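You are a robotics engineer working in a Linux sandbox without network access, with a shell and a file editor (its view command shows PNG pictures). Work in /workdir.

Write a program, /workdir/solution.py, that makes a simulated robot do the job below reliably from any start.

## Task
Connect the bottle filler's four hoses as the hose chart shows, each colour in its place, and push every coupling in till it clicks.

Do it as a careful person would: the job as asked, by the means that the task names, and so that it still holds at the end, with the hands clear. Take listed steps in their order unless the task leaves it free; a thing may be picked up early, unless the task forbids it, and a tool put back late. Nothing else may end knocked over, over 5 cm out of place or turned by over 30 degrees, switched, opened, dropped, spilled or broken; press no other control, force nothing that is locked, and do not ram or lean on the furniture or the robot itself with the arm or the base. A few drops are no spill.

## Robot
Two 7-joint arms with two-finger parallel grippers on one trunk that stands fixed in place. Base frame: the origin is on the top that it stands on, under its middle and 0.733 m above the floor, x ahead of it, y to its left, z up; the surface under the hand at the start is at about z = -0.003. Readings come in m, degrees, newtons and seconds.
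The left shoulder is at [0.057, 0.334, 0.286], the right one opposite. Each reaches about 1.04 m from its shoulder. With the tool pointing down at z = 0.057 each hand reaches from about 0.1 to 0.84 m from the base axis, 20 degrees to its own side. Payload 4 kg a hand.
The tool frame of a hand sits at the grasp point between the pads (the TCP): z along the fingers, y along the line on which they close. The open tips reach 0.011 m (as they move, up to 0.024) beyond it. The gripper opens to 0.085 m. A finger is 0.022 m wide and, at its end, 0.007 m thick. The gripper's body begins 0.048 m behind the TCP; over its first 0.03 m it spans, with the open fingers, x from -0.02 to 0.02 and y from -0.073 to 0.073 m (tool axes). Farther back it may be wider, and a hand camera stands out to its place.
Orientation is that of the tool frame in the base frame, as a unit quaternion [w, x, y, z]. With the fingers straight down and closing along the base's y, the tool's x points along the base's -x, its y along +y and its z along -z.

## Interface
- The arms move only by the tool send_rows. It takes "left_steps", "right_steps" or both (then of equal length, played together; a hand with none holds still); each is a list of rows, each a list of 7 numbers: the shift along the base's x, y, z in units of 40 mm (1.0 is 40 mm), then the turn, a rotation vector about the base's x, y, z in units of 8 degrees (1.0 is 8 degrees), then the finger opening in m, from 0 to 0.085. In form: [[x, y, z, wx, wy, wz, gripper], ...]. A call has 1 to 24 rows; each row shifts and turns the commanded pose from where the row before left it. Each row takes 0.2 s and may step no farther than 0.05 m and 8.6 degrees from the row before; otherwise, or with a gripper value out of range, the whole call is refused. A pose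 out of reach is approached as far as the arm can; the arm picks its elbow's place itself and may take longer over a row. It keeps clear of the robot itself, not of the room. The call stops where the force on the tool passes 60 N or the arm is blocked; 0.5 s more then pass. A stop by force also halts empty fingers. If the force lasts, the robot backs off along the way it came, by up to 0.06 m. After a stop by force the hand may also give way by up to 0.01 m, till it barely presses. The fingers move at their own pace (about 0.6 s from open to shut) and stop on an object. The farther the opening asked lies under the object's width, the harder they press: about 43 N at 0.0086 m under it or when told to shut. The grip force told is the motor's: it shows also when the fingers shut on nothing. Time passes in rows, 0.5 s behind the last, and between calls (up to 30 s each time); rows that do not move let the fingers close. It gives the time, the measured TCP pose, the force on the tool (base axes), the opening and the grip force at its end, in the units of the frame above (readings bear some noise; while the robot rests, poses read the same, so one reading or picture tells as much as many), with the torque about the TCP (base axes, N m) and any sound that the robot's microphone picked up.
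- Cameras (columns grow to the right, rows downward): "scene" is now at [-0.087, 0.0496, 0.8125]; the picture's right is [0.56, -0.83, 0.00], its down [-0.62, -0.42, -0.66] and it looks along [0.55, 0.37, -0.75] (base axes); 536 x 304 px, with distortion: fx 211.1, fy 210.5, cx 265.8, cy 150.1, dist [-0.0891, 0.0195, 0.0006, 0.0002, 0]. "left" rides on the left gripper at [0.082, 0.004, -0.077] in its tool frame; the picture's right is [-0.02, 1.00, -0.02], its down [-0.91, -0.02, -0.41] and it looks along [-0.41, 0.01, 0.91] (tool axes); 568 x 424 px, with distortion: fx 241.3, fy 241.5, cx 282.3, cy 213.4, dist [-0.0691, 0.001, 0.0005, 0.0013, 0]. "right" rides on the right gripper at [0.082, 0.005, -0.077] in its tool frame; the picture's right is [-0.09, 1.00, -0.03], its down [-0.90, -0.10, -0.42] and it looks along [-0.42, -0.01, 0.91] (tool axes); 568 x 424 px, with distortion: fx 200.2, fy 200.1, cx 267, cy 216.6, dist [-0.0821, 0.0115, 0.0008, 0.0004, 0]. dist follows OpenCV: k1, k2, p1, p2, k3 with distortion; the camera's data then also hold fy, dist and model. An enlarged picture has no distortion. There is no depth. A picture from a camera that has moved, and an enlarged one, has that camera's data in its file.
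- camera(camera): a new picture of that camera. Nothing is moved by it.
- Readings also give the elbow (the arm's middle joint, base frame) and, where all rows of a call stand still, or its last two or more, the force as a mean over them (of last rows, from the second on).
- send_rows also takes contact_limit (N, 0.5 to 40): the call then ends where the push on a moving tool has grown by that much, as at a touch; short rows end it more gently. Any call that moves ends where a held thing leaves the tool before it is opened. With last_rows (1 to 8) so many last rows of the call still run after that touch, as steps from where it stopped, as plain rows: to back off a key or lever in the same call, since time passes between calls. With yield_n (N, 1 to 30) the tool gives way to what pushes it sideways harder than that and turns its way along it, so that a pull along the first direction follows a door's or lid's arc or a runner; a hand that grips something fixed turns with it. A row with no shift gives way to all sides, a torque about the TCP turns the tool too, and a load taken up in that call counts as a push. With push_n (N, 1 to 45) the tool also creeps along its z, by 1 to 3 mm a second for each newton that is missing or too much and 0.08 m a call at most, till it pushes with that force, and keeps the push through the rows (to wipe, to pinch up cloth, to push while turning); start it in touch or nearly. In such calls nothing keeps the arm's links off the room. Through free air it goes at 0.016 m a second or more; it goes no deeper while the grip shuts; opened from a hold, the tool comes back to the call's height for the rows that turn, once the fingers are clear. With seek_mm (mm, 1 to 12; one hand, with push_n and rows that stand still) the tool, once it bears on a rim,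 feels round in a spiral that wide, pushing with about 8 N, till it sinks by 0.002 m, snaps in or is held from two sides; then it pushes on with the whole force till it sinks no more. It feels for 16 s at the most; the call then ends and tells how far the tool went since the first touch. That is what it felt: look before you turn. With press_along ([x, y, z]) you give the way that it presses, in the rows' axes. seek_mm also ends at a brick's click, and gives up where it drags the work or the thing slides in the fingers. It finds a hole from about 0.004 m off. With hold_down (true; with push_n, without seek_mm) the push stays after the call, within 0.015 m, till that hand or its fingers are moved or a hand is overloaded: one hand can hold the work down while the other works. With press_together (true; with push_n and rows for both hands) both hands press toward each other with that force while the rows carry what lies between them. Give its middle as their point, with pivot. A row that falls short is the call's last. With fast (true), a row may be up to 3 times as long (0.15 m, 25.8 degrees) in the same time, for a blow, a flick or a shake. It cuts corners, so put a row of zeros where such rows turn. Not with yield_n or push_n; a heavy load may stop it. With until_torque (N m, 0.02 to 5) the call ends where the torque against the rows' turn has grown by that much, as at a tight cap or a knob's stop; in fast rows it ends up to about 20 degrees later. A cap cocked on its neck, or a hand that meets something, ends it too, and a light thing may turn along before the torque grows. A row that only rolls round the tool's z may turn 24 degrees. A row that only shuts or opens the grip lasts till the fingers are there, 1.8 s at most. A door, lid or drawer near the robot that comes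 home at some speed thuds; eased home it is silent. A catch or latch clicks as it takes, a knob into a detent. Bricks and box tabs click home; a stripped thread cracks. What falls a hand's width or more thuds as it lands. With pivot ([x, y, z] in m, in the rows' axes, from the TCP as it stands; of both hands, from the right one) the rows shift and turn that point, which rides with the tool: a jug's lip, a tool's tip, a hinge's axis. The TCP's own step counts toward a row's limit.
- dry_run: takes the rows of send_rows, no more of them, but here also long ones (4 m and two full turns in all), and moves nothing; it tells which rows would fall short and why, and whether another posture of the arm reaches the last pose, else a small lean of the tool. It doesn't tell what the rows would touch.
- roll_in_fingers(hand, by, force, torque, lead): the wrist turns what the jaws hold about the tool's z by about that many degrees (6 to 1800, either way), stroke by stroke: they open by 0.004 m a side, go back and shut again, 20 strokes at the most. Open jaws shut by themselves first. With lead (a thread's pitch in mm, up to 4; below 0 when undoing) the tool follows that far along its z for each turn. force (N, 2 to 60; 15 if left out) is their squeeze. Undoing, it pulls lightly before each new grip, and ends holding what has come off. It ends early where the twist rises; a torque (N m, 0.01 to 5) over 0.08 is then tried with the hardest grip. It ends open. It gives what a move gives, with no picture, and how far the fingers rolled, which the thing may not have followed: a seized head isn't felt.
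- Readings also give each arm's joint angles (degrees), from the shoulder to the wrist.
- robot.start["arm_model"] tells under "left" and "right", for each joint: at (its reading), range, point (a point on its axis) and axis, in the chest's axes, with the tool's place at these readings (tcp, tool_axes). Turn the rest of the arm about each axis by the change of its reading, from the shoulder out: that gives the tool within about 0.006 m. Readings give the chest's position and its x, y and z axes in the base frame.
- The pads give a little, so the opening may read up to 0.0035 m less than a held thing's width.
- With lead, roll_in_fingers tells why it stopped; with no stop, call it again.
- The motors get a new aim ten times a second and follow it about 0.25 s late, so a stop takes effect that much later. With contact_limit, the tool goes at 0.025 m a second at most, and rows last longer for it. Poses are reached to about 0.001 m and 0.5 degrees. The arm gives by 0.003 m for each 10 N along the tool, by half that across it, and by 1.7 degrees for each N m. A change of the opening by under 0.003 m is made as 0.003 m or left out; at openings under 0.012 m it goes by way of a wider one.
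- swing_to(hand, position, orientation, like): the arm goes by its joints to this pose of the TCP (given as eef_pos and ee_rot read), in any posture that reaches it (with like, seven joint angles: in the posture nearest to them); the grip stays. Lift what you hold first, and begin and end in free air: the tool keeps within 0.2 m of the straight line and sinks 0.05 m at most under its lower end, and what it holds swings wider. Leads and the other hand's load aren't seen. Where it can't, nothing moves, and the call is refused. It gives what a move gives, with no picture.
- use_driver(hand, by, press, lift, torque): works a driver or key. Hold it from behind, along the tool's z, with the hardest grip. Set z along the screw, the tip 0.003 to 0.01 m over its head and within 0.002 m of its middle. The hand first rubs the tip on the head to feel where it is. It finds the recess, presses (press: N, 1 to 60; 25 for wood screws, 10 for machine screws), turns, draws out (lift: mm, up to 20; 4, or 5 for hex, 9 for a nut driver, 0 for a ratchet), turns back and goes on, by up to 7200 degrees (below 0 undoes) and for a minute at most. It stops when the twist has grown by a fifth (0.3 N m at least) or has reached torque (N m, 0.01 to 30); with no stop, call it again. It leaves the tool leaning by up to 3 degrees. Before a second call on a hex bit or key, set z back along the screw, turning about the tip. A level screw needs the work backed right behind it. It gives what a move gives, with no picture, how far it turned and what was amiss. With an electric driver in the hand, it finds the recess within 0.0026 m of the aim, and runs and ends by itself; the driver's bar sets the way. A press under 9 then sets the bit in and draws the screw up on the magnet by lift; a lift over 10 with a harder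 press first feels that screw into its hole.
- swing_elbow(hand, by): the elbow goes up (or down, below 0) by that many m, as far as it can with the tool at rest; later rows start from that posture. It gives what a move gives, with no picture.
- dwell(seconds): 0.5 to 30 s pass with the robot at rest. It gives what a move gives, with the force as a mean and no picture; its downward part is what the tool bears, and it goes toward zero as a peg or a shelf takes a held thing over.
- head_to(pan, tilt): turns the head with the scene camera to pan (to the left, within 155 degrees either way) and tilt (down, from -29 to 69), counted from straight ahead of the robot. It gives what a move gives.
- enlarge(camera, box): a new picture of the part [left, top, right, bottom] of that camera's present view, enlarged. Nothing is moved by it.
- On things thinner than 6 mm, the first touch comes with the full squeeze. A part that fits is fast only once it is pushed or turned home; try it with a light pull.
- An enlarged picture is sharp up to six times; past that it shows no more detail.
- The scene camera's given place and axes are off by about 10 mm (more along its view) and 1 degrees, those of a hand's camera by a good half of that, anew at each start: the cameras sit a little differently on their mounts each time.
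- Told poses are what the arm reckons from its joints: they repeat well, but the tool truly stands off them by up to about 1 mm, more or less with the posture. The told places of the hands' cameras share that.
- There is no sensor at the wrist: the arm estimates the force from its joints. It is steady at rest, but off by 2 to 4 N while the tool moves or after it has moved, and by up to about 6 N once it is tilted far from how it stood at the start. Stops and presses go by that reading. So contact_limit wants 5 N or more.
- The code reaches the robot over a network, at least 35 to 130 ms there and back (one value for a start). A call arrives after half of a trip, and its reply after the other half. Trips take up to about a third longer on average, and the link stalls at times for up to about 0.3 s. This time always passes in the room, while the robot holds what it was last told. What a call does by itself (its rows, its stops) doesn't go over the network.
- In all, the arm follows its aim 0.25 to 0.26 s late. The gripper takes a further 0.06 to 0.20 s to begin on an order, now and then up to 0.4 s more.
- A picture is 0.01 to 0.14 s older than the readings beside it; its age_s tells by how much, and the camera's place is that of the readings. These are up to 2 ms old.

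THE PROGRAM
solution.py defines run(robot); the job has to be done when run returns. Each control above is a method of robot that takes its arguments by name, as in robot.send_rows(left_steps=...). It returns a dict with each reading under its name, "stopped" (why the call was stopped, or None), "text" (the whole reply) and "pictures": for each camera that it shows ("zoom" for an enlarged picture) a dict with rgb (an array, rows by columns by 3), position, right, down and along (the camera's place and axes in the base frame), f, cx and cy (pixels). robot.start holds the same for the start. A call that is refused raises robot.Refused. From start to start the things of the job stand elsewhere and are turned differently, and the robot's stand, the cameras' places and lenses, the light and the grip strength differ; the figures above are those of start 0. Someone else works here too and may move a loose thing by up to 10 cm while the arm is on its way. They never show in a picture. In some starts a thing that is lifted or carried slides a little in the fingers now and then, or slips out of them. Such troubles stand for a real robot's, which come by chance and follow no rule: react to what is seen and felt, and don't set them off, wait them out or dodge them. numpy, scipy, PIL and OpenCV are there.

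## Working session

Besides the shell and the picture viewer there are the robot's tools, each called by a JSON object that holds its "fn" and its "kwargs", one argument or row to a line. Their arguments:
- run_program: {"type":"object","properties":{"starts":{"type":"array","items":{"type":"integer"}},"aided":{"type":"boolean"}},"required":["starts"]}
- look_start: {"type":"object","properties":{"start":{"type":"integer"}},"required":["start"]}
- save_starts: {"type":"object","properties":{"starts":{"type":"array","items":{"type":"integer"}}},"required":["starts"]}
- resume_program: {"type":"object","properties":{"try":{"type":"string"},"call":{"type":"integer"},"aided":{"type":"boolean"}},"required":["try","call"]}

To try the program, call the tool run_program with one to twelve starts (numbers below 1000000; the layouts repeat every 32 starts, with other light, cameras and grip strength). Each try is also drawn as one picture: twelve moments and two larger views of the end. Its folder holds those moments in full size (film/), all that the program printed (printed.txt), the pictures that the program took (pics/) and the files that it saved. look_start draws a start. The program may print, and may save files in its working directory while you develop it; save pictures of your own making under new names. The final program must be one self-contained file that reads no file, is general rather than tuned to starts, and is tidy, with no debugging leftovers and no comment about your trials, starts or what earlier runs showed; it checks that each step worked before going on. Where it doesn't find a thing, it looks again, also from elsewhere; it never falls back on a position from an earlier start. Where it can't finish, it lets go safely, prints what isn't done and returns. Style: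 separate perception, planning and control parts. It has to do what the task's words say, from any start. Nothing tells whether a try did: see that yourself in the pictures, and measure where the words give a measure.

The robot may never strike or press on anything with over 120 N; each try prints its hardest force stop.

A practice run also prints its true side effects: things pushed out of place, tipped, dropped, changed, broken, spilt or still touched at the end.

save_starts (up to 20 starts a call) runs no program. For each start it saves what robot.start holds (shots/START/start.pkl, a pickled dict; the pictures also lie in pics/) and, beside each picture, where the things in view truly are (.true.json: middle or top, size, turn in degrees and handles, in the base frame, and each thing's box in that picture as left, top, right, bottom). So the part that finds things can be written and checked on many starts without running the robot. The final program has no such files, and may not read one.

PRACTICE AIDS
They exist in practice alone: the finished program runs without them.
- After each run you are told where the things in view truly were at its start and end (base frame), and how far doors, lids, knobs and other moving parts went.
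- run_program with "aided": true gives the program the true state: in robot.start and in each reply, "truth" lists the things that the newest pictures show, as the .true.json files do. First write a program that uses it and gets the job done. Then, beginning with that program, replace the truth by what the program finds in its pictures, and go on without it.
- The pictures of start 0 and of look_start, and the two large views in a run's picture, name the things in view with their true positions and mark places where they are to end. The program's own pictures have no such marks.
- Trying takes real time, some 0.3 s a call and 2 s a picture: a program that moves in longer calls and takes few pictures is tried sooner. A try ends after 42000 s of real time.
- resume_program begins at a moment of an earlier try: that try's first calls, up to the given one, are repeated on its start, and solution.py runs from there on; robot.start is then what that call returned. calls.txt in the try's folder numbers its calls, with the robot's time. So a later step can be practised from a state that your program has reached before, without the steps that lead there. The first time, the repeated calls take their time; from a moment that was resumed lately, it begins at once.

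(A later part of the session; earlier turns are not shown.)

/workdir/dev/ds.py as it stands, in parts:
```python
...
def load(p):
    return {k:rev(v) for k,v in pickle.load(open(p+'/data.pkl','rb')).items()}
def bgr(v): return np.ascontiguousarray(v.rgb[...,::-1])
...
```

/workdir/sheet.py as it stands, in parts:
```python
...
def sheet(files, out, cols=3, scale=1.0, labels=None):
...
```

```bash
cd /workdir && cat src/d_kinematics.py src/e_1space.py src/g_control.py src/h_1setup.py
```

```text
# ======================================================================================
# Planning: the arms' reach
# ======================================================================================

class Kinematics:
    """Closed-form reach of one arm, taken as shoulder, elbow and wrist ball joints."""

    SWIVELS = np.arange(-20.0, 90.0, 7.0)
    STRAIGHTEST_ELBOW = 15.0
    LOWEST_ELBOW = 0.22

    def __init__(self, side, start):
        model = start["arm_model"][side]
        points = np.array(model["point"])
        self.sign = 1.0 if side == "left" else -1.0
        self.shoulder = np.array([*points[0, :2], points[1, 2]]) + start["chest position"]
        self.upper = length(points[3] - points[1])
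        self.fore = length(points[5] - points[3])
        self.hand = length(np.array(model["tcp"]) - points[5])
        self.limits = np.array(model["range"])
        self.limits[3, 0] = self.STRAIGHTEST_ELBOW
        # Bent this way, the wrist's roll range is centred on the way the sockets face.
        self.wrist_bend = self.sign
        if side == "right":
            self.limits[4, 1] = 30.0
        self.easy_swivel = 10.0 if side == "left" else 45.0

    def solve(self, poses):
        """Joint angles [pose, swivel, joint] and the room left to their limits [pose, swivel]."""
        axes = np.array([pose.axes for pose in poses])
        reach = np.array([pose.at for pose in poses]) - self.hand * axes[:, :, 2] - self.shoulder
        wanted = length(reach)[:, None, None]
        span = np.clip(wanted, 0.12, self.upper + self.fore - 1e-4)
        line = unit(reach)[:, None]
        above = unit(UP - line * line[..., 2:])
        swivel = np.radians(self.SWIVELS)[None, :, None]
        along = (self.upper ** 2 - self.fore ** 2 + span ** 2) / (2 * span)
        elbow = along * line + np.sqrt(self.upper ** 2 - along ** 2) * (
            np.cos(swivel) * above + np.sin(swivel) * self.sign * np.cross(above, line))

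        frame = np.broadcast_to(np.eye(3), elbow.shape + (3,))
        angles = []
        for link, bend in ((elbow, 1), (span * line - elbow, 1),
                           (axes[:, None, :, 2] + 0 * elbow, self.wrist_bend)):
            local = np.einsum("psij,psi->psj", frame, unit(link))
            pair = np.stack([np.arctan2(bend * local[..., 1], bend * local[..., 0]),
                             bend * np.arccos(np.clip(local[..., 2], -1, 1))], -1)
            frame = frame @ Rotation.from_euler("ZY", pair.reshape(-1, 2)).as_matrix().reshape(frame.shape)
            angles += [self.sign * pair[..., 0], pair[..., 1]]
        local = np.einsum("psij,pi->psj", frame, -axes[:, :, 0])
        angles.append(self.sign * np.arctan2(local[..., 1], local[..., 0]))
        joints = np.degrees(np.stack(angles, -1)) * [-1, 1, 1, 1, 1, 1, 1]

        room = np.minimum(joints - self.limits[:, 0], self.limits[:, 1] - joints).min(-1)
        room -= 1000 * np.maximum(wanted - span, 0)[..., 0]
        return joints, np.minimum(room, 300 * (elbow[..., 2] + self.shoulder[2] - self.LOWEST_ELBOW))

    def room(self, poses):
        """For each pose by itself, the most room to the joints' limits that a posture leaves."""
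        return self.solve(poses)[1].max(1)

    def posture(self, poses):
        """The best posture at the first pose for going on through the others.

        Gives the joint angles and the least room, in degrees, to a joint's limit on the way.
        """
        joints, room = self.solve(poses)
        best = room[-1]
        for step in range(len(poses) - 2, -1, -1):
            jump = np.abs(joints[step][:, None] - joints[step + 1][None]).max(-1)
            near = np.abs(self.SWIVELS[:, None] - self.SWIVELS) < 15
            best = np.minimum(room[step], np.where(near & (jump < 60), best, -90).max(1))
        pick = np.argmax(np.minimum(best, 25) - 0.05 * np.abs(self.SWIVELS - self.easy_swivel))
        return joints[0, pick], best[pick]


# ======================================================================================
# Planning: room for the hand
# ======================================================================================

def tip_reach(opening):
    """How far the finger tips stand beyond the TCP."""
    return 0.024 - 0.013 * (opening / 0.085) ** 2.5


def finger_boxes(opening):
    """Both fingers as stacks of boxes (low corner, high corner) in the tool frame."""
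    tip, inner = tip_reach(max(opening, 0.0)), opening / 2
    knuckle = 0.064 + 0.2 * inner
    # From the tip backward: the end of each step, its half width and its outer face.
    steps = [(0.012, 0.011, inner + 0.008), (0.026, 0.011, inner + 0.013),
             (0.040, 0.012, inner + 0.019), (0.056, 0.019, inner + 0.036),
             (0.072, 0.020, (inner + 0.040 + knuckle) / 2), (0.105, 0.022, knuckle)]
    boxes, start = [], 0.0
    for end, half, outer in steps:
        boxes += [[[-half, inner, tip - end], [half, outer, tip - start]],
                  [[-half, -outer, tip - end], [half, -inner, tip - start]]]
        start = end
    return np.array(boxes)


PALM_BOXES = np.array([[[-0.02, -0.04, -0.085], [0.02, 0.04, -0.048]],
                       [[-0.062, -0.046, -0.20], [0.08, 0.046, -0.08]],
                       [[0.07, -0.02, -0.11], [0.107, 0.026, -0.068]]])


def distance_to_boxes(points, boxes):
    """Each point's distance to the nearest of the boxes; negative inside."""
    beyond = np.maximum(boxes[:, 0] - points[..., None, :], points[..., None, :] - boxes[:, 1])
    return (length(np.maximum(beyond, 0)) + np.minimum(beyond.max(-1), 0)).min(-1)


@lru_cache(maxsize=None)
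def hand_points(opening):
    return np.concatenate([lattice(*box) for box in finger_boxes(opening)]
                          + [lattice(*box, 5) for box in PALM_BOXES])


class Space:
    """What the hand has to keep clear of: the filler, the neighbouring workplace and the hoses."""

    def __init__(self, row, survey, filled):
        self.row = row
        housings = row.housings()
        feet = housings.mean(1, keepdims=True) * [1, 0, 0] + [[-0.011, -0.022, 0], [0.011, 0, 0.003]]
        superstructure = [[-0.06, 0.012, 0], [0.55, 0.4, 0.19]]
        neighbours = [[0.59, -0.3, 0], [1.0, 0.4, 0.13]]
        plugs = [place + [[-0.009, -0.036, -0.009], [0.009, 0, 0.009]]
                 for place in row.frame.inward(row.sockets)[sorted(filled)]]
        self.fixtures = np.array([*housings, *feet, superstructure, neighbours, *plugs])

        points, radii, owners = [], [], []
        for colour in COLOURS:
            points += list(survey.points[colour])
            radii += list(survey.radii[colour])
            for coupling in survey.couplings:
                if coupling.colour == colour:
                    points += [coupling.at + row.scale * place * coupling.ahead
                               for place in (-0.008, 0.0, 0.008, 0.018, 0.025)]
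                    radii += [row.scale * BARREL_RADIUS] * 3 + [0.004] * 2
            owners += [colour] * (len(points) - len(owners))
        self.points, self.radii = np.reshape(points, (-1, 3)), np.array(radii)
        self.owners = np.array(owners, dtype=str)
        self.places = row.frame.inward(self.points)
        self.lying = self.places[:, 2] < 0.02

    def clearance(self, poses, opening):
        """The least distance between the hand and anything fixed."""
        points = np.array([pose.outward(hand_points(opening)) for pose in poses])
        return distance_to_boxes(self.row.frame.inward(points), self.fixtures).min()

    def intrusion(self, poses, opening, among, extra_boxes=()):
        """How deep the hand goes into hoses that lie on the bench, and into raised ones."""
        boxes = np.array([*finger_boxes(opening), *PALM_BOXES, *extra_boxes])
        local = np.array([pose.inward(self.points[among]) for pose in poses])
        depth = self.radii[among] + 0.001 - distance_to_boxes(local, boxes).min(0)
        return depth[self.lying[among]].max(initial=0), depth[~self.lying[among]].max(initial=0)


def viewpoint(hand, row, standpoint, region):
    """The tool pose that shows the most of a region from near a standpoint in the row's frame."""
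    wanted = row.frame.outward(standpoint)
    homeward = unit((hand.kinematics.shoulder - wanted) * [1, 1, 0])
    poses, costs = [], []
    for heading, tilt, roll, retreat in itertools.product(
            (70, 90, 110), range(-25, 67, 7), range(-30, 21, 10), (-0.05, 0.0, 0.05, 0.1, 0.16)):
        axes = row.frame.axes @ tool_axes(direction(heading), tilt, roll)
        pose = Pose(wanted + retreat * homeward - axes @ hand.mount.at, axes)
        local = pose.carry(hand.mount).inward(region)
        slopes = local[:, :2] / np.maximum(local[:, 2:], 0.01)
        above_fingers = [hand.field[1, 0], 0.22]
        shown = ((slopes > hand.field[0]) & (slopes < above_fingers)).all(1).mean()
        poses.append(pose)
        costs.append(3 * abs(retreat) - shown + 0.05 * np.ptp(slopes, axis=0).prod())
    cramped = np.maximum(18 - hand.kinematics.room(poses), 0)
    return poses[np.argmin(np.array(costs) + 0.05 * cramped)]


# ======================================================================================
# Control
# ======================================================================================

class Hand:
    """One arm with its gripper and camera."""

    ROW_SHIFT, ROW_TURN, MOST_ROWS = 0.04, 8.0, 24
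    OPEN = 0.085

    def __init__(self, robot, side):
        self.robot, self.side = robot, side
        self.kinematics = Kinematics(side, robot.start)
        self.opening = self.OPEN
        self.sounds = []
        self.reading = robot.start
        self.aim = self.pose
        self.lens = robot.start["pictures"][side]
        self.told_mount = self.pose.inverse().carry(camera_pose(self.lens))
        self.camera_error = mount_error(np.zeros(6))
        corners = np.array([(0, 0), np.shape(self.lens["rgb"])[1::-1]])
        self.field = np.clip((corners - [self.lens["cx"], self.lens["cy"]]) / self.lens["f"],
                             [-1.2, -0.9], [1.2, 0.9])

    @property
    def mount(self):
        return self.told_mount.carry(self.camera_error)

    @property
    def pose(self):
        w, x, y, z = self.reading[f"{self.side}_ee_rot"]
        return Pose(np.array(self.reading[f"{self.side}_eef_pos"], float),
                    Rotation.from_quat([x, y, z, w]).as_matrix())

    @property
    def width(self):
        return self.reading[f"{self.side}_width"]

    @property
    def joints(self):
        return np.array(self.reading[f"{self.side}_joint angles"])

    @property
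    def force(self):
        return np.array(self.reading.get(f"{self.side}_mean force", self.reading[f"{self.side}_force"]))

    def _note(self, reply, aim=None):
        self.reading = reply
        self.aim = self.pose if aim is None or reply["stopped"] else aim
        if reply.get("heard"):
            self.sounds.append(str(reply["heard"]))
        return not reply["stopped"]

    def _rows(self, poses, step, swing):
        rows, last = [], self.aim
        for pose in poses:
            shift, spin = pose.at - last.at, turn_between(last.axes, pose.axes)
            count = max(1, int(np.ceil(max(length(shift) / step, length(spin) / swing))))
            row = np.concatenate([shift / self.ROW_SHIFT, spin / self.ROW_TURN]) / count
            rows += [row.tolist() + [self.opening]] * count
            last = pose
        return rows

    def _still(self, count):
        return [[0.0] * 6 + [self.opening]] * count

    def _send(self, rows, **options):
        return self.robot.send_rows(**{f"{self.side}_steps": rows}, **options)

    def can_follow(self, poses):
        """Whether the arm, from its present posture, reaches these poses one after another."""
        reply = self.robot.dry_run(**{f"{self.side}_steps": self._rows(poses, 4.0, 180.0)})
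        return "fall short" not in reply["text"]

    def follow(self, poses, step=0.04, swing=8.0, settle=1, **options):
        """Goes straight from pose to pose; tells whether nothing stopped the arm."""
        self.aim = self.pose
        rows = self._rows(poses, step, swing) + self._still(settle)
        for first in range(0, len(rows), self.MOST_ROWS):
            if not self._note(self._send(rows[first:first + self.MOST_ROWS], **options)):
                return False
        return True

    def swing(self, pose, joints):
        x, y, z, w = Rotation.from_matrix(pose.axes).as_quat().tolist()
        try:
            return self._note(self.robot.swing_to(hand=self.side, position=pose.at.tolist(),
                                                  orientation=[w, x, y, z], like=joints.tolist()))
        except self.robot.Refused:
            return False

    def travel(self, pose, onward=()):
        """Goes through free air to a pose, in a posture that suits the poses after it."""
        joints, room = self.kinematics.posture([pose, *onward])
        if room > 0 and self.swing(pose, joints):
            return self.follow([pose])
        return self.can_follow([pose]) and self.follow([pose], settle=2)

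    def look(self, points, focal=520.0):
        """A view, enlarged to about this focal length, of the part that holds these points."""
        lens = self.lens
        size, centre = np.array(np.shape(lens["rgb"])[1::-1]), np.array([lens["cx"], lens["cy"]])
        k1, k2 = lens.get("dist", (0.0, 0.0))[:2]
        local = self.pose.carry(self.mount).inward(points)
        slopes = local[:, :2] / np.maximum(local[:, 2:], 0.01)
        low = np.clip(slopes.min(0), 1.1 * self.field[0], self.field[1] - 0.2)
        high = np.clip(slopes.max(0), low + 0.2, 1.1 * self.field[1])
        counts = np.maximum(np.ceil((high - low) * focal / size - 0.2), 1).astype(int)
        span = (high - low) / counts
        tiles = []
        for place in np.ndindex(*counts):
            part = lattice(low + span * place - 0.01, low + span * place + span + 0.01, 3)
            square = (part ** 2).sum(1, keepdims=True)
            pixels = part * (1 + k1 * square + k2 * square ** 2) * lens["f"] + centre
            first = np.clip(pixels.min(0), 0, size - 30)
            box = [int(edge) for edge in (*first, *np.clip(pixels.max(0) + 1, first + 30, size))]
            tiles.append(self.robot.enlarge(camera=self.side, box=box)["pictures"]["zoom"])
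        view = View.stitched(tiles, low, high, focal).corrected(self.camera_error)
        view.clear[view.silhouette(self.pose.outward(lattice(low - 0.002, high + 0.002))
                                   for low, high in finger_boxes(self.width))] = 0
        return view


# ======================================================================================
# The job: getting to know the filler
# ======================================================================================

class CannotFinish(Exception):
    """Raised where the job cannot go on."""


# Widely turned looks at the sockets: the place along the row that is looked at, the camera's
# standpoint in the row's frame, and the tool's heading, tilt and roll.
SOCKET_LOOKS = ((0.25, (0.25, -0.25, 0.28), 85, 25, -10), (0.06, (0.17, -0.20, 0.24), 120, 30, 0),
                (0.08, (0.00, -0.18, 0.25), 90, 15, -20), (0.14, (0.02, -0.20, 0.24), 50, 35, 0),
                (0.38, (0.27, -0.20, 0.23), 45, 35, 0), (0.43, (0.36, -0.19, 0.22), 80, 25, -30),
                (0.30, (0.28, -0.22, 0.21), 90, 40, -10), (0.20, (0.28, -0.20, 0.24), 130, 25, -10))
CHART_STANDPOINTS = ((0.24, -0.22, 0.28), (0.15, -0.15, 0.30), (0.30, -0.28, 0.25))


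def park(hand, side_place):
    """Takes a hand up and back, out of the other one's way."""
    for x, z in ((0.30, 0.50), (0.32, 0.46), (0.36, 0.42)):
        pose = Pose(np.array([x, side_place, z]), hand.pose.axes)
        if hand.can_follow([pose]) and hand.follow([pose]):
            return


def search_row(hand):
    """Looks across the bench from one place after another until the sockets show."""
    near = hand.pose.at[1] + 0.05
    for x, y in ((0.55, 0.0), (0.5, -0.1), (0.5, 0.08), (0.42, -0.03), (0.6, -0.2)):
        if hand.travel(Pose(np.array([x, near + y, 0.31]), tool_axes(direction(90), 25))):
            region = lattice([0.15, near + y + 0.08, 0.03], [1.0, near + y + 0.45, 0.08], 3)
            row = find_row(hand.look(region, 600))
            if row:
                return row
    raise CannotFinish("the filler's sockets were not found")


def measure_row(hand, row):
    """Measures every socket from several sides, which also calibrates the hand's camera."""
    sightings = []
    for count, (place, standpoint, heading, tilt, roll) in enumerate(SOCKET_LOOKS * 2, 1):
        repeated = count > len(SOCKET_LOOKS)
        axes = row.frame.axes @ tool_axes(direction(heading), tilt, roll)
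        eye = row.frame.outward(standpoint) + repeated * 0.03 * (row.along - row.inward)
        if not hand.travel(Pose(eye - axes @ hand.mount.at, axes)):
            continue
        half = 0.3 if count % len(SOCKET_LOOKS) == 1 else 0.14
        view = hand.look(row.frame.outward(lattice([place - half, -0.02, 0.02], [place + half, 0.02, 0.09])))
        for number, socket in enumerate(row.sockets):
            pixel = spot_socket(view, socket, row.along, 0.022)
            if pixel is not None:
                sightings.append((view.corrected(hand.camera_error.inverse()), number, pixel))
        if not sightings:
            continue
        row, hand.camera_error, miss = calibrate(row, sightings)
        times_seen = np.bincount([number for _, number, _ in sightings], minlength=len(row.sockets))
        if count >= len(SOCKET_LOOKS) and times_seen.min() >= 2 and miss < 0.001:
            return row
    raise CannotFinish("the sockets could not be measured")


def study_chart(hand, row):
    patch = chart_patch(row)
    for standpoint in CHART_STANDPOINTS:
        if hand.travel(viewpoint(hand, row, standpoint, patch)):
            reading = read_chart(hand.look(patch), row)
            if reading:
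                return reading
    raise CannotFinish("the hose chart could not be read")


def prepare(robot):
    """Gives the hand that is to work, the measured sockets and the colour due in each."""
    left, right = Hand(robot, "left"), Hand(robot, "right")
    park(left, left.pose.at[1] + 0.08)
    hand, row = right, search_row(right)
    if row.sockets[:, 1].mean() > 0.28:
        park(right, right.kinematics.shoulder[1])
        hand = left
    row = measure_row(hand, row)
    return hand, row, study_chart(hand, row)
```

```bash
cd /workdir && cat src/e_2moves.py
```

```text
# ======================================================================================
# Planning: the next move
# ======================================================================================

HOVER = 0.055
STAGING_GAP = STEM_LENGTH + 0.025
RELEASE_OPENING = 0.025


def holding(at, ahead, tilt, roll, sink, back=0.002):
    """The tool pose whose pads cross a barrel's axis `sink` beyond the TCP and `back` behind its middle."""
    axes = tool_axes(ahead, tilt, roll)
    return Pose(at - back * ahead - sink * axes[:, 2], axes)


def pressing(coupling, tilt, roll):
    """A steep hold from behind, in which the wrist can bear a hard push."""
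    return holding(coupling.at, coupling.ahead, tilt, roll, 0.013, 0.009)


@dataclass
class Grip:
    pose: Pose
    above: np.ndarray
    opening: float
    tilt: float = 0.0
    roll: float = 0.0
    sink: float = 0.0
    cost: float = 0.0

    def raised(self, by):
        return self.pose.shifted(self.above * by)

    def descent(self):
        return [self.raised(by) for by in (HOVER, 0.035, 0.02, 0.008, 0.0)]


@dataclass
class Move:
    """One thing to do: plug a coupling in, press it home, shift it, or rake it off a housing."""
    kind: str
    coupling: Coupling
    grip: Grip
    route: list
    cost: float
    socket: int = -1
    roll: float = 0.0

    @property
    def entry(self):
        """Where the hand leaves free air."""
        hover = self.grip.raised(HOVER)
        return hover.shifted(UP * max(0.17 - hover.at[2], 0.03))

    @property
    def poses(self):
        return [self.entry, self.grip.raised(HOVER), self.grip.pose, *self.route]


class Planner:
    """Weighs all moves that are open now. A cost of about 3 means that trouble is likely."""

    def __init__(self, kinematics, row, chart, survey, filled, clicked, setbacks):
        self.kinematics, self.row, self.chart = kinematics, row, chart
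        self.filled, self.clicked, self.setbacks = filled, clicked, setbacks
        self.space = Space(row, survey, filled)
        self.loose = [coupling for coupling in survey.couplings if self.open_sockets(coupling.colour)
                      and all(length(coupling.at - seated(row, socket, "").at) > 0.02 for socket in filled)]

    def moves(self):
        moves = [self.press(socket) for socket in self.filled - self.clicked]
        for colour in COLOURS:
            ends = [coupling for coupling in self.loose if coupling.colour == colour]
            plugs = {coupling: self.plug(coupling) for coupling in ends}
            moves += plugs.values()
            if not any(move and self.is_wanted(coupling) and move.grip.cost + self.grudge(move) < 3
                       for coupling, move in plugs.items()):
                moves += [self.rake(coupling) for coupling in ends if self.is_wanted(coupling)]
                moves += [self.shift(coupling) for coupling in ends]
        return sorted(filter(None, moves), key=lambda move: move.cost + self.grudge(move))

    def grudge(self, move):
        """Extra cost of a move that has already failed at this place."""
        return 2.0 * sum(old.kind == move.kind and old.coupling.colour == move.coupling.colour
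                         and length(old.coupling.at - move.coupling.at) < 0.03 for old in self.setbacks)

    # ---- which end goes where

    def open_sockets(self, colour):
        return [socket for socket, due in enumerate(self.chart) if due == colour and socket not in self.filled]

    def leads_up(self, coupling):
        return coupling.ahead @ self.row.along > 0

    def socket_for(self, coupling):
        """Each end takes the socket on its own side, so that the hose makes a plain loop."""
        return self.open_sockets(coupling.colour)[-1 if self.leads_up(coupling) else 0]

    def course_after(self, coupling):
        """Roughly how the hose runs once this end is in: places along and into the row."""
        own, other = sorted((socket for socket, due in enumerate(self.chart) if due == coupling.colour),
                            key=lambda socket: socket != self.socket_for(coupling))
        first, last = self.row.frame.inward(self.row.sockets[[own, other]])[:, 0]
        if other in self.filled:
            depth = 0.195 - 0.25 * abs(last - first)
            angles = np.linspace(0, np.pi, 20)
            return np.column_stack([first + (last - first) * (1 - np.cos(angles)) / 2, -depth * np.sin(angles)])
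        angles = np.linspace(0, 0.42 * np.pi, 20)
        trail = -0.32 if self.leads_up(coupling) else 0.32
        return np.column_stack([first + trail * (1 - np.cos(angles)), -0.24 * np.sin(angles)])

    def stray_cost(self, coupling):
        """Cost of the other end's coming to rest far out toward either end of the bench."""
        return 45 * max(abs(self.course_after(coupling)[-1, 0] - 0.27) - 0.19, 0) * self.is_first(coupling)

    def is_first(self, coupling):
        return len(self.open_sockets(coupling.colour)) == 2

    def is_wanted(self, coupling):
        return self.stray_cost(coupling) < 1

    def is_hung_up(self, colour):
        """Whether a hose that is in no socket runs up over the housings."""
        _, into, up = self.space.places[self.space.owners == colour].T
        return len(self.open_sockets(colour)) == 2 and np.sum((into > -0.06) & (up > 0.06)) > 3

    # ---- what a move does to the other hoses

    def burden_cost(self, coupling):
        """Cost of the hoses that lie on this one, the more the nearer to the end that is lifted."""
        space = self.space
        own = space.places[space.owners == coupling.colour]
        distance, nearest = cKDTree(own[:, :2]).query(space.places[:, :2])
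        on_top = (distance < 0.007) & (space.places[:, 2] > own[nearest, 2] + 0.0035)
        reach = length(space.points - coupling.at)
        return sum(np.interp(reach[on_top & (space.owners == colour)].min(), [0.03, 0.12, 0.3], [4, 2, 1])
                   for colour in set(space.owners[on_top]) - {coupling.colour})

    def crowding_cost(self, coupling):
        """Cost of fencing in ends that are still needed, and of sweeping loose hoses outward."""
        space, course = self.space, self.course_after(coupling)
        cost = 0.0
        for other in self.loose:
            place = self.row.frame.inward(other.at)[:2]
            if other.colour != coupling.colour and self.is_wanted(other) and not self.is_first(coupling):
                inside = cv2.pointPolygonTest(np.float32(course * 1000), (place * 1000).tolist(), True) / 1000
                cost += np.interp(inside, [-0.05, -0.01], [0, 4])
        if self.is_first(coupling):
            own = space.places[space.owners == coupling.colour]
            tail = own[np.argmax(length(own - self.row.frame.inward(coupling.at))), :2]
            track = np.linspace(tail, course[-1], 20)
            in_way = space.lying & (cKDTree(track).query(space.places[:, :2])[0] < 0.02)
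            cost += 0.8 * len(set(space.owners[in_way]) - {coupling.colour})
        return cost

    # ---- grips and routes

    def grips(self, coupling, least_contact):
        """The ways to take a coupling by its barrel, best first."""
        row, space = self.row, self.space
        width = 2 * BARREL_RADIUS * row.scale
        _, into, up = row.frame.inward(coupling.at)
        floor = row.frame.at[2] if up > width / 2 - 0.004 else -1.0
        others = (space.owners != coupling.colour) | (~space.lying & (length(space.points - coupling.at) > 0.16))
        found = []
        for tilt, roll, slack in itertools.product((42, 32, 25, 17, 8), range(-21, 22, 7), (0.011, 0.006)):
            opening = round(width + slack, 3)
            pose = holding(coupling.at, coupling.ahead, tilt, roll, 0.0)
            if pose.axes[2, 2] > -0.3:
                continue
            tips = pose.outward(lattice([-0.011, -opening / 2 - 0.007, tip_reach(width)],
                                        [0.011, opening / 2 + 0.007, tip_reach(width)]))
            sink = max((floor + 0.0004 - tips[:, 2].min()) / -pose.axes[2, 2], 0.015)
            contact = 0.010 + min((tip_reach(width) - sink) / np.sin(np.radians(tilt)), 0.011)
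            pose = holding(coupling.at, coupling.ahead, tilt, roll, sink)
            grip = Grip(pose, unit(UP - tool_axes(coupling.ahead, 0, roll)[:, 2] * 2), opening, tilt, roll, sink)
            camera_height = pose.outward(lattice(*PALM_BOXES[-1]))[:, 2].min() - row.frame.at[2]
            clearance = space.clearance([grip.raised(HOVER), pose], opening)
            if contact < least_contact or camera_height < 0.015 or clearance < 0.002:
                continue
            between_pads = [[-0.011, -opening / 2, 0.0], [0.011, opening / 2, tip_reach(width)]]
            lying, raised = space.intrusion(grip.descent(), opening, others, [between_pads])
            grip.cost = (0.02 * abs(tilt - 26) + 0.025 * abs(roll) + 0.2 * (slack < 0.01)
                         + 100 * max(0.008 - clearance, 0) + 700 * lying + 120 * raised)
            found.append(grip)
        rooms = self.kinematics.room([grip.pose for grip in found]) if found else []
        return sorted((grip for grip, room in zip(found, rooms) if room > 3), key=lambda grip: grip.cost)

    def routes(self, coupling, grip, goal, goal_roll, heights):
        """Ways to carry a coupling to a goal without turning it through the hand's dead sector."""
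        frame = self.row.frame
        first, last = frame.inward(coupling.at), frame.inward(goal.at)
        facing = heading_of(self.row.inward)
        begin, end = (wrap(heading_of(way) - facing) for way in (coupling.ahead, goal.ahead))
        for height, lead in itertools.product(heights, (1.0, 2.0)):
            route = []
            for share in np.linspace(0, 1, 9):
                early, turned = 1 - (1 - share) ** 1.5, 1 - (1 - share) ** lead
                place = first + (last - first) * [share, share if self.is_first(coupling) else early, 0]
                ahead = direction(facing + begin + (end - begin) * turned, pitch_of(coupling.ahead) * (1 - early))
                route.append(holding(frame.outward([*place[:2], max(height, first[2])]), ahead, grip.tilt,
                                     grip.roll + (goal_roll - grip.roll) * turned, grip.sink))
            yield route + [holding(goal.at, goal.ahead, grip.tilt, goal_roll, grip.sink)], 8 * (height - heights[0])

    def carry(self, kind, coupling, grip, goal, roll, heights, onward=()):
        """The cheapest move that brings a gripped coupling to a goal, or None."""
        others = self.space.owners != coupling.colour
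        load = [[-0.028, -0.009, 0.0], [0.03, 0.009, 0.03]]
        best = None
        for route, cost in self.routes(coupling, grip, goal, roll, heights):
            move = Move(kind, coupling, grip, route, grip.cost + cost, roll=roll)
            room = self.kinematics.posture([*move.poses, *onward])[1]
            if room < 2 or self.space.clearance([move.entry, *route], 0.017) < 0.002:
                continue
            raised = self.space.intrusion(route[1:-1], 0.017, others, [load])[1]
            move.cost += 0.08 * max(14 - room, 0) + 60 * raised
            if best is None or move.cost < best.cost - 0.05:
                best = move
        return best

    def rolls_at(self, socket, hold, space=None):
        """Rolls about a socket's axis in which the hand can push a coupling home, best first."""
        found = []
        for roll in range(-42, 25, 6):
            poses = [hold(seated(self.row, socket, "", gap), roll) for gap in (0.02, -0.003)]
            room = self.kinematics.posture(poses)[1]
            clearance = (space or self.space).clearance([hold(seated(self.row, socket, "", 0.004), roll)],
                                                        RELEASE_OPENING)
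            if room > 1 and clearance > -0.004:
                found.append((0.012 * abs(roll) + 0.06 * max(14 - room, 0) + 400 * max(0.001 - clearance, 0), roll))
        return sorted(found)

    # ---- the four kinds of move

    def plug(self, coupling):
        socket = self.socket_for(coupling)
        if self.is_hung_up(coupling.colour) or self.stray_cost(coupling) > 5:
            return None
        goal, moves = seated(self.row, socket, coupling.colour, STAGING_GAP), []
        for grip in first_of_each_tilt(self.grips(coupling, 0.011)):
            def hold(there, roll, grip=grip):
                return holding(there.at, there.ahead, grip.tilt, roll, grip.sink)

            for cost, roll in self.rolls_at(socket, hold)[:3]:
                move = self.carry("plug", coupling, grip, goal, roll, (self.row.height, self.row.height + 0.035),
                                  [hold(seated(self.row, socket, ""), roll)])
                if move:
                    moves.append(replace(move, socket=socket, cost=move.cost + cost))
                    break
        if not moves:
            return None
        best = min(moves, key=lambda move: move.cost)
        # The hand leans over the last socket but one to reach the last, so the last goes first.
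        bars_last = socket == len(self.chart) - 2 and socket + 1 not in self.filled
        best.cost += (self.stray_cost(coupling) + self.burden_cost(coupling) + self.crowding_cost(coupling)
                      + 1.5 * self.is_first(coupling) + 4.0 * bars_last)
        return best

    def pressing_grips(self, socket, gap):
        coupling = seated(self.row, socket, self.chart[socket], gap)
        found = [Grip(pressing(coupling, tilt, roll), unit(turn(coupling.ahead, roll) @ UP - 0.3 * coupling.ahead),
                      RELEASE_OPENING, tilt, roll, cost=cost + 0.05 * (48 - tilt))
                 for tilt in (48, 41, 34)
                 for cost, roll in self.rolls_at(socket, lambda there, roll, tilt=tilt: pressing(there, tilt, roll))[:2]]
        return sorted(found, key=lambda grip: grip.cost)

    def press(self, socket):
        coupling = seated(self.row, socket, self.chart[socket], 0.004)
        return next((Move("press", coupling, grip, [], 0.0, socket)
                     for grip in self.pressing_grips(socket, 0.004)), None)

    def awkwardness(self, places, colour):
        """How ill each of these places on the bench suits an end that is to be picked up."""
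        others = self.space.places[self.space.owners != colour, :2]
        cramped = np.maximum(0.045 - cKDTree(others).query(places)[0], 0)
        return 50 * cramped + 40 * length(places - np.clip(places, [0.0, -0.25], [0.5, -0.08]))

    def shift(self, coupling):
        """Lays an end down elsewhere, to free it or to draw the hose's other end after it."""
        row, space = self.row, self.space
        here = row.frame.inward(coupling.at)[:2]
        goals = lattice([-0.06, -0.26], [0.54, -0.08], 13)
        travel = length(goals - here)
        costs = 4 * travel + self.awkwardness(goals, coupling.colour) * (1.0 if self.is_wanted(coupling) else 0.4)
        if self.is_first(coupling):
            own = space.places[space.owners == coupling.colour, :2]
            tail = own[np.argmax(length(own - here))]
            ways, drawn = unit(goals - tail), length(goals - tail) - HOSE_SPAN
            hung_up = self.is_hung_up(coupling.colour)
            if hung_up or not self.is_wanted(coupling):
                costs += 0.6 * self.awkwardness(tail + ways * np.maximum(drawn, 0)[:, None], coupling.colour)
            costs += 60 * np.maximum(0.05 * hung_up - drawn, 0) + 10 * (ways @ unit(here - tail) < 0.3)
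        else:
            anchor = next(socket for socket in self.filled if self.chart[socket] == coupling.colour)
            tail = row.frame.inward(row.sockets[anchor])[:2] - [0, 0.06]
            ways = np.tile(unit((coupling.ahead @ row.frame.axes)[:2]), (len(goals), 1))
            costs += 60 * np.maximum(np.abs(length(goals - tail) - 0.29) - 0.02, 0)
        grips = first_of_each_tilt(self.grips(coupling, 0.006))
        for index in [index for index in np.argsort(costs) if travel[index] > 0.04][:3]:
            goal = Coupling(coupling.colour, row.frame.outward([*goals[index], 0.018]), row.frame.axes[:, :2] @ ways[index])
            for grip in grips:
                move = self.carry("shift", coupling, grip, goal, grip.roll, (0.028, 0.06))
                if move:
                    return replace(move, cost=move.cost + 3.5 + 0.4 * costs[index] + 0.5 * self.burden_cost(coupling))
        return None

    def rake(self, coupling):
        """Draws an end away from the housings with shut finger tips set down behind its hose."""
        row, space = self.row, self.space
        stroke = 0.095 + row.frame.inward(coupling.at)[1]
        own = (space.owners == coupling.colour) & space.lying & ((space.points - coupling.at) @ coupling.ahead < 0)
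        if stroke < 0.02 or not own.any():
            return None
        reach = length(space.points[own] - coupling.at)
        best = None
        for behind, gap, (tilt, lean), side in itertools.product(
                (0.03, 0.05, 0.07, 0.1), (0.02, 0.014), ((0, 32), (0, 42), (15, 36), (28, 40)), (1, -1)):
            spot = space.points[own][np.argmin(np.abs(reach - behind))]
            axes = tool_axes(side * row.along, tilt, side * lean)
            pose = Pose(spot + gap * row.inward - tip_reach(0) * axes[:, 2], axes)
            pose = pose.shifted(UP * (row.frame.at[2] + 0.0003 - pose.outward(hand_points(0.0))[:, 2].min()))
            grip = Grip(pose, unit(UP - 0.05 * row.inward), 0.0)
            route = [pose.shifted(-row.inward * (gap + stroke) * share) for share in (0.25, 0.5, 0.75, 1.0)]
            move = Move("rake", coupling, grip, route, 2.5 + 8 * behind + 0.01 * tilt + 0.2 * (gap < 0.02))
            if (best and move.cost >= best.cost) or space.clearance(move.poses, 0.0) < 0.001:
                continue
            room = self.kinematics.posture(move.poses)[1]
            landing = space.intrusion(grip.descent(), 0.0, space.lying)[0]
            lying, raised = space.intrusion([pose, *route], 0.0, space.owners != coupling.colour)
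            move.cost += 0.08 * max(14 - room, 0) + 700 * landing + 200 * min(lying, 0.008) + 120 * raised
            if room > 2 and (best is None or move.cost < best.cost):
                best = move
        return best


def first_of_each_tilt(grips):
    return sorted({grip.tilt: grip for grip in reversed(grips)}.values(), key=lambda grip: grip.cost)[:3]
```

```bash
cd /workdir && cat dev/hooks.py dev/collect.py dev/ds.py dev/layouts.py sheet.py tmp/t.py; ls runs; cat runs/015_start163/printed.txt | head -30
```

```text
import pickle, sys, time, traceback
np.set_printoptions(precision=4,suppress=True,linewidth=200)
D={'truth':{},'looks':[]}
def plain(x):
    if isinstance(x,View): return dict(rgb=cv2.imencode('.png',x.rgb,[cv2.IMWRITE_PNG_COMPRESSION,1])[1],clear=cv2.imencode('.png',x.clear)[1],at=x.camera.at,axes=x.camera.axes,f=x.focal,c=x.centre)
    if isinstance(x,list): return [plain(y) for y in x]
    return x
def dump(name,d): pickle.dump({k:plain(v) for k,v in d.items()},open(name,'wb'))
def after(owner,name):
    def deco(f):
        old=getattr(owner,name) if owner else globals()[name]
        def new(*a,**k):
            r=old(*a,**k); f(r,*a,**k); return r
        if owner: setattr(owner,name,new)
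        else: globals()[name]=new
    return deco
@after(Hand,'travel')
def _(r,h,pose,*a,**k):
    if not r or length(h.pose.at-pose.at)>0.004: print('TRAVEL',r,pose.at,h.pose.at,h.joints,h.reading['stopped'])
@after(Hand,'look')
def _(v,h,*a,**k): D['looks'].append(v)
@after(None,'calibrate')
def _(r,row,S): print('cal',np.bincount([n for _,n,_ in S],minlength=8),round(r[2]*1000,2),r[1].at,r[0].frame.at,round(r[0].scale,3))
def run(robot):
    sys.stdout=open('log.txt','w',buffering=1)
    try:
        h,row,chart=prepare(robot); print(chart,h.reading['time'])
        D.update(side=h.side,sockets=row.sockets,survey=[],chart=D['looks'][-1],start={k:v for k,v in robot.start.items() if k in('arm_model','chest position')})
        reg=row.frame.outward(lattice([-0.12,-0.36,0.01],[0.63,0.0,0.03],5))
        for c in [(0.38,-0.33,0.36),(0.22,-0.08,0.35),(0.06,-0.31,0.36)]:
            if h.travel(viewpoint(h,row,c,reg)):
                D['survey'].append(h.look(reg))
                for t in robot.camera(camera=h.side).get('truth',[]): D['truth'][(t['name'],tuple(np.round(t['centre'],2)))]=t
    except Exception: print(traceback.format_exc())
    dump('data.pkl',D)
import sys,pickle,glob
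sys.path[:0]=['/workdir','/workdir/dev']
from lib import *
from sheet import sheet
np.set_printoptions(precision=4,suppress=True,linewidth=170)
def rev(x):
    if isinstance(x,dict) and 'rgb' in x: return View(cv2.imdecode(x['rgb'],-1),cv2.imdecode(x['clear'],-1),Pose(x['at'],x['axes']),x['f'],x['c'])
    if isinstance(x,list): return [rev(y) for y in x]
    return x
def load(p):
    return {k:rev(v) for k,v in pickle.load(open(p+'/data.pkl','rb')).items()}
def bgr(v): return np.ascontiguousarray(v.rgb[...,::-1])
BGR=dict(red=(0,0,255),blue=(255,120,0),yellow=(0,220,255),green=(0,200,0))
def plan_picture(S,row,k=900):
    im=np.full((int(0.72*k),int(0.9*k),3),40,np.uint8)
    P=lambda p:(int((p[0]+0.2)*k),int((0.08-p[1])*k)); Q=lambda p:(int((p[0]+0.2)*k),int((0.66-p[2])*k))
    for lo,hi in row.housings(): cv2.rectangle(im,P(lo),P(hi),(150,150,150))
    for s in row.frame.inward(row.sockets): cv2.circle(im,P(s),3,(255,255,255))
    cv2.line(im,Q([-1,0,0]),Q([1,0,0]),(120,120,120)); cv2.line(im,P([-1,-.31]),P([1,-.31]),(80,80,80))
    for c in COLOURS:
        for p in row.frame.inward(S.points[c]): cv2.circle(im,P(p),1,BGR[c],-1); cv2.circle(im,Q(p),1,BGR[c],-1)
    for c in S.couplings:
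        a,b=row.frame.inward([c.at,c.at+0.035*c.ahead])
        for F in (P,Q): cv2.circle(im,F(a),int(.008*k),BGR[c.colour]); cv2.line(im,F(a),F(b),(255,255,255))
    return im
CHART=('red','red','blue','blue','yellow','green','green','yellow')
def mv(m,row):
    p=row.frame.inward(m.coupling.at)*100
    return f"{m.kind} {m.coupling.colour}({p[0]:.0f},{p[1]:.0f})>{m.socket} c{m.cost:.1f} g{m.grip.cost:.1f} t{m.grip.tilt} r{m.grip.roll}/{m.roll}"
from ds import *
import json
def layout(s):
    st=pickle.load(open(f'/workdir/shots/{s}/start.pkl','rb'))
    T={}
    for f in glob.glob(f'/workdir/shots/{s}/pics/*.true.json'):
        J=json.load(open(f)); J=J if isinstance(J,list) else J.get('things',J)
        for t in J: T[(t['name'],tuple(np.round(t['centre'],2)))]=t
    ch=[t for t in T.values() if t['name']=='hose chart'][0]
    A=turn(UP,ch['yaw']); o=np.array(ch['centre'])+A@[-0.243,-0.277,0]; o[2]=-0.005
    return st,Pose(o,A),list(T.values())
import cv2, numpy as np, sys
def sheet(files, out, cols=3, scale=1.0, labels=None):
    ims=[]
    for i,f in enumerate(files):
        im=cv2.imread(f) if isinstance(f,str) else f.copy()
        if scale!=1: im=cv2.resize(im,None,fx=scale,fy=scale,interpolation=cv2.INTER_AREA if scale<1 else cv2.INTER_CUBIC)
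        cv2.putText(im,labels[i] if labels else (f[-28:] if isinstance(f,str) else str(i)),(3,14),0,0.45,(0,255,255),1)
        ims.append(im)
    h=max(i.shape[0] for i in ims); w=max(i.shape[1] for i in ims)
    rows=(len(ims)+cols-1)//cols
    S=np.zeros((rows*h,cols*w,3),np.uint8)
    for i,im in enumerate(ims):
        S[i//cols*h:i//cols*h+im.shape[0], i%cols*w:i%cols*w+im.shape[1]]=im
    cv2.imwrite(out,S)
if __name__=='__main__':
    sheet(sys.argv[4:],sys.argv[1],int(sys.argv[2]),float(sys.argv[3]))
import sys; sys.path.insert(0,'/workdir/dev')
from ds import *
import time
st=pickle.load(open('shots/0/start.pkl','rb'))
for d in sorted(glob.glob('runs/01[45]_*')):
    D=load(d)
    if 'survey' not in D: continue
    t=time.time(); row=Row(D['sockets']); S=Survey(D['survey'],bench_palette(D['survey'],row),row); t1=time.time()
    M=Planner(Kinematics(D['side'],st),row,CHART,S,set(),set(),[]).moves()
    print(d[-3:],f'{t1-t:.1f} {time.time()-t1:.1f}',[int(S.is_empty(k)) for k in range(8)],' | '.join(mv(m,row) for m in M))
002_start1
004_start0
006_start0
007_start0
008_start0
009_start0
010_start0
010_start32
010_start64
011_start0
011_start32
012_start128
012_start32
012_start64
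012_start96
013_start128
013_start150
013_start157
014_start161
014_start162
014_start179
014_start189
015_start163
015_start165
015_start167
015_start169
015_start171
015_start175
015_start177
015_start178
015_start183
015_start184
015_start188
015_start190
```

View /workdir/start0/pics/000_scene.png

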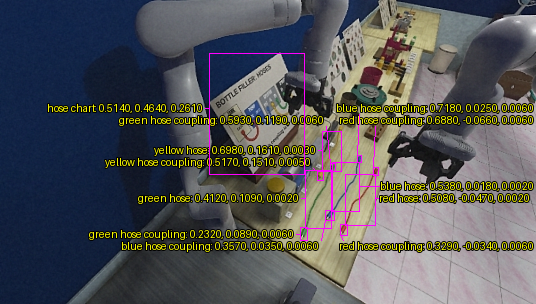

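```bash
cd /workdir && ls runs/012_start32 runs/011_start0; head -c 5000 runs/012_start32/printed.txt; echo; head -40 runs/012_start32/calls.txt | cut -c1-250; ls tmp
```

```text
runs/011_start0:
calls.txt
film
film.png
pics
printed.txt
solution.py

runs/012_start32:
calls.txt
film
film.png
log.txt
pics
printed.txt
solution.py

1 2.0 s send_rows
2 11.2 s swing_to
3 12.6 s send_rows
4 13.7 s send_rows
5 15.3 s send_rows
6 16.3 s send_rows
7 19.1 s send_rows
8 20.4 s send_rows
9 20.5 s camera
10 22.3 s send_rows
11 23.9 s send_rows
12 25.9 s send_rows
13 27.8 s send_rows
14 29.0 s send_rows
15 30.8 s send_rows
16 30.9 s camera
17 32.1 s send_rows
18 33.3 s send_rows
19 34.5 s send_rows
20 35.7 s send_rows
21 36.9 s send_rows
22 38.0 s send_rows
23 39.2 s send_rows
24 40.4 s send_rows
25 41.6 s send_rows
26 42.8 s send_rows
27 44.0 s send_rows
28 45.2 s send_rows
29 46.4 s send_rows
30 47.6 s send_rows
31 48.8 s send_rows
32 50.0 s send_rows
33 51.2 s send_rows
34 52.4 s send_rows
35 53.5 s send_rows
36 54.7 s send_rows
37 56.1 s send_rows
38 57.9 s send_rows
39 59.1 s send_rows
40 65.4 s swing_to
a.png
b.png
c.png
cap.py
fitk.py
m.py
t.py
t2.py
```

```bash
cd /workdir && cat > tmp/v.py <<'E'
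import sys; sys.path.insert(0,'/workdir/dev')
from ds import *
D=load('runs/015_start163')
sheet([bgr(v) for v in D['survey']],'tmp/v.png',2,0.7)
E
python3 tmp/v.py; python3 tmp/t.py; nproc
```

```text
161 1.3 3.2 [0, 1, 1, 1, 1, 1, 1, 1] rake green(38,-6)>-1 c3.3 g0.0 t0.0 r0.0/0.0 | shift yellow(21,-14)>-1 c3.8 g0.2 t17 r0/0 | plug red(-7,-16)>0 c4.0 g0.0 t25 r0/0 | plug blue(9,-21)>2 c4.1 g2.6 t17 r-14/0 | plug blue(45,-22)>3 c5.0 g0.0 t25 r0/0 | shift green(38,-6)>-1 c5.4 g1.1 t8 r21/21 | plug yellow(21,-14)>4 c5.5 g0.2 t17 r0/0
162 1.3 2.8 [1, 1, 1, 1, 1, 1, 1, 1] plug blue(-5,-17)>2 c1.6 g0.1 t32 r0/0 | plug red(7,-23)>0 c1.9 g0.0 t25 r0/12 | plug yellow(48,-19)>7 c2.4 g0.0 t25 r0/-6 | rake green(42,-3)>-1 c3.2 g0.0 t0.0 r0.0/0.0 | shift green(7,-5)>-1 c4.8 g0.9 t8 r-21/-21 | plug blue(30,-17)>3 c4.9 g0.0 t25 r0/0 | plug yellow(14,-7)>4 c4.9 g0.0 t25 r0/0
179 1.2 2.1 [0, 0, 0, 0, 1, 1, 1, 1] plug red(8,-22)>0 c2.3 g0.0 t25 r0/0 | plug yellow(33,-10)>7 c3.3 g0.0 t25 r0/-18 | plug blue(1,-17)>2 c3.4 g0.0 t25 r0/0 | plug yellow(-2,-14)>4 c5.2 g0.0 t25 r0/0 | shift green(28,-18)>-1 c6.6 g0.0 t25 r0/0 | plug blue(37,-21)>3 c10.3 g2.1 t25 r-7/0
189 1.2 2.0 [1, 1, 1, 1, 1, 1, 1, 1] plug red(-1,-11)>0 c4.2 g0.0 t25 r0/12 | plug yellow(35,-16)>7 c4.2 g0.1 t32 r0/-12 | plug blue(9,-18)>2 c6.3 g2.9 t25 r-7/0 | plug blue(44,-24)>3 c7.5 g0.0 t25 r0/0 | plug green(40,-10)>6 c10.4 g0.0 t25 r0/0
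163 1.3 3.3 [0, 1, 1, 1, 1, 1, 1, 1] plug blue(2,-26)>2 c2.3 g0.0 t25 r0/0 | rake green(44,-5)>-1 c3.2 g0.0 t0.0 r0.0/0.0 | plug red(4,-16)>0 c3.5 g0.0 t25 r0/0 | shift yellow(19,-14)>-1 c3.7 g0.0 t25 r0/0 | shift green(9,-6)>-1 c4.1 g0.4 t25 r-14/-14 | plug yellow(19,-14)>4 c5.0 g0.0 t25 r0/0 | plug blue(37,-25)>3 c12.2 g7.2 t25 r-14/0
167 1.1 2.0 [0, 1, 1, 1, 1, 1, 1, 1] rake yellow(52,-3)>-1 c3.4 g0.0 t0.0 r0.0/0.0 | shift blue(36,-21)>-1 c4.3 g0.0 t25 r0/0 | plug red(-5,-24)>0 c4.3 g0.0 t25 r0/0 | shift yellow(17,-5)>-1 c4.9 g1.1 t8 r-21/-21 | plug green(30,-15)>6 c6.5 g0.0 t25 r0/-18 | plug blue(36,-21)>3 c6.7 g0.0 t25 r0/0
169 1.2 2.1 [1, 1, 1, 1, 1, 1, 1, 1] plug red(-4,-28)>0 c2.3 g0.0 t25 r0/0 | plug yellow(49,-18)>7 c3.3 g0.0 t25 r0/-12 | plug blue(5,-23)>2 c4.3 g0.2 t25 r0/0 | plug yellow(16,-13)>4 c4.9 g0.0 t25 r0/0 | plug blue(40,-22)>3 c6.3 g0.0 t25 r0/0 | plug green(37,-6)>6 c8.8 g1.2 t17 r7/0
171 1.2 1.9 [1, 1, 1, 1, 1, 1, 1, 1] plug red(7,-24)>0 c1.5 g0.0 t25 r0/0 | plug yellow(53,-11)>7 c3.5 g0.1 t32 r0/-24 | plug blue(-3,-13)>2 c3.9 g0.0 t25 r0/0 | plug yellow(18,-12)>4 c5.1 g0.2 t25 r0/0 | plug green(38,-16)>6 c6.5 g0.0 t25 r0/-12
175 1.1 2.0 [0, 0, 1, 1, 1, 1, 1, 1] plug red(-2,-25)>0 c1.5 g0.0 t25 r0/0 | plug blue(8,-19)>2 c1.5 g0.0 t25 r0/0 | plug blue(42,-24)>3 c5.0 g0.0 t25 r0/0 | plug green(40,-6)>6 c6.3 g0.0 t25 r0/0 | plug yellow(39,-11)>7 c7.1 g0.2 t25 r7/-12
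178 1.3 2.1 [0, 1, 1, 1, 1, 1, 1, 1] plug red(-5,-31)>0 c2.6 g0.1 t32 r0/18 | plug blue(4,-17)>2 c3.2 g0.0 t25 r0/0 | plug yellow(37,-5)>7 c6.1 g0.5 t25 r7/-6 | plug blue(38,-26)>3 c6.7 g0.0 t25 r0/0 | plug yellow(2,-11)>4 c7.0 g0.0 t25 r0/0 | plug green(45,-10)>6 c7.9 g0.0 t25 r0/0
183 1.3 3.5 [1, 0, 1, 1, 1, 1, 1, 0] plug red(-5,-28)>0 c1.5 g0.0 t25 r0/0 | shift blue(35,-16)>-1 c3.7 g0.0 t25 r0/0 | rake yellow(36,-1)>-1 c4.0 g0.0 t0.0 r0.0/0.0 | plug blue(35,-16)>3 c5.6 g0.0 t25 r0/0 | shift yellow(1,-10)>-1 c7.6 g3.4 t32 r7/7 | shift blue(0,-11)>-1 c8.5 g4.7 t17 r-14/-14 | plug blue(0,-11)>2 c8.6 g7.1 t25 r-7/0 | plug green(45,-10)>6 c9.9 g0.0 t25 r0/-12 | plug yellow(1,-10)>4 c10.3 g4.6 t32 r0/0
188 1.9 2.4 [0, 1, 1, 1, 1, 1, 1, 0] plug red(1,-23)>0 c1.5 g0.0 t25 r0/0 | plug blue(6,-17)>2 c1.5 g0.0 t25 r0/0 | rake yellow(56,-5)>-1 c3.2 g0.0 t0.0 r0.0/0.0 | shift yellow(22,-10)>-1 c4.0 g0.2 t17 r0/0 | plug yellow(22,-10)>4 c5.4 g0.2 t17 r0/0 | plug blue(40,-19)>3 c5.6 g0.0 t25 r0/0 | plug green(32,-14)>6 c7.3 g0.0 t25 r0/-12
190 1.2 3.1 [1, 1, 1, 1, 1, 1, 1, 1] plug red(3,-28)>0 c1.5 g0.0 t25 r0/0 | plug blue(4,-19)>2 c1.5 g0.0 t25 r0/0 | shift yellow(16,-9)>-1 c3.8 g0.2 t25 r-7/-7 | rake green(40,-3)>-1 c3.9 g0.0 t0.0 r0.0/0.0 | shift yellow(51,-12)>-1 c4.0 g0.1 t32 r0/0 | shift green(7,-13)>-1 c4.0 g0.0 t25 r0/0 | plug blue(39,-22)>3 c4.9 g0.0 t25 r0/0 | plug yellow(16,-9)>4 c5.2 g0.2 t25 r0/0
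2
```

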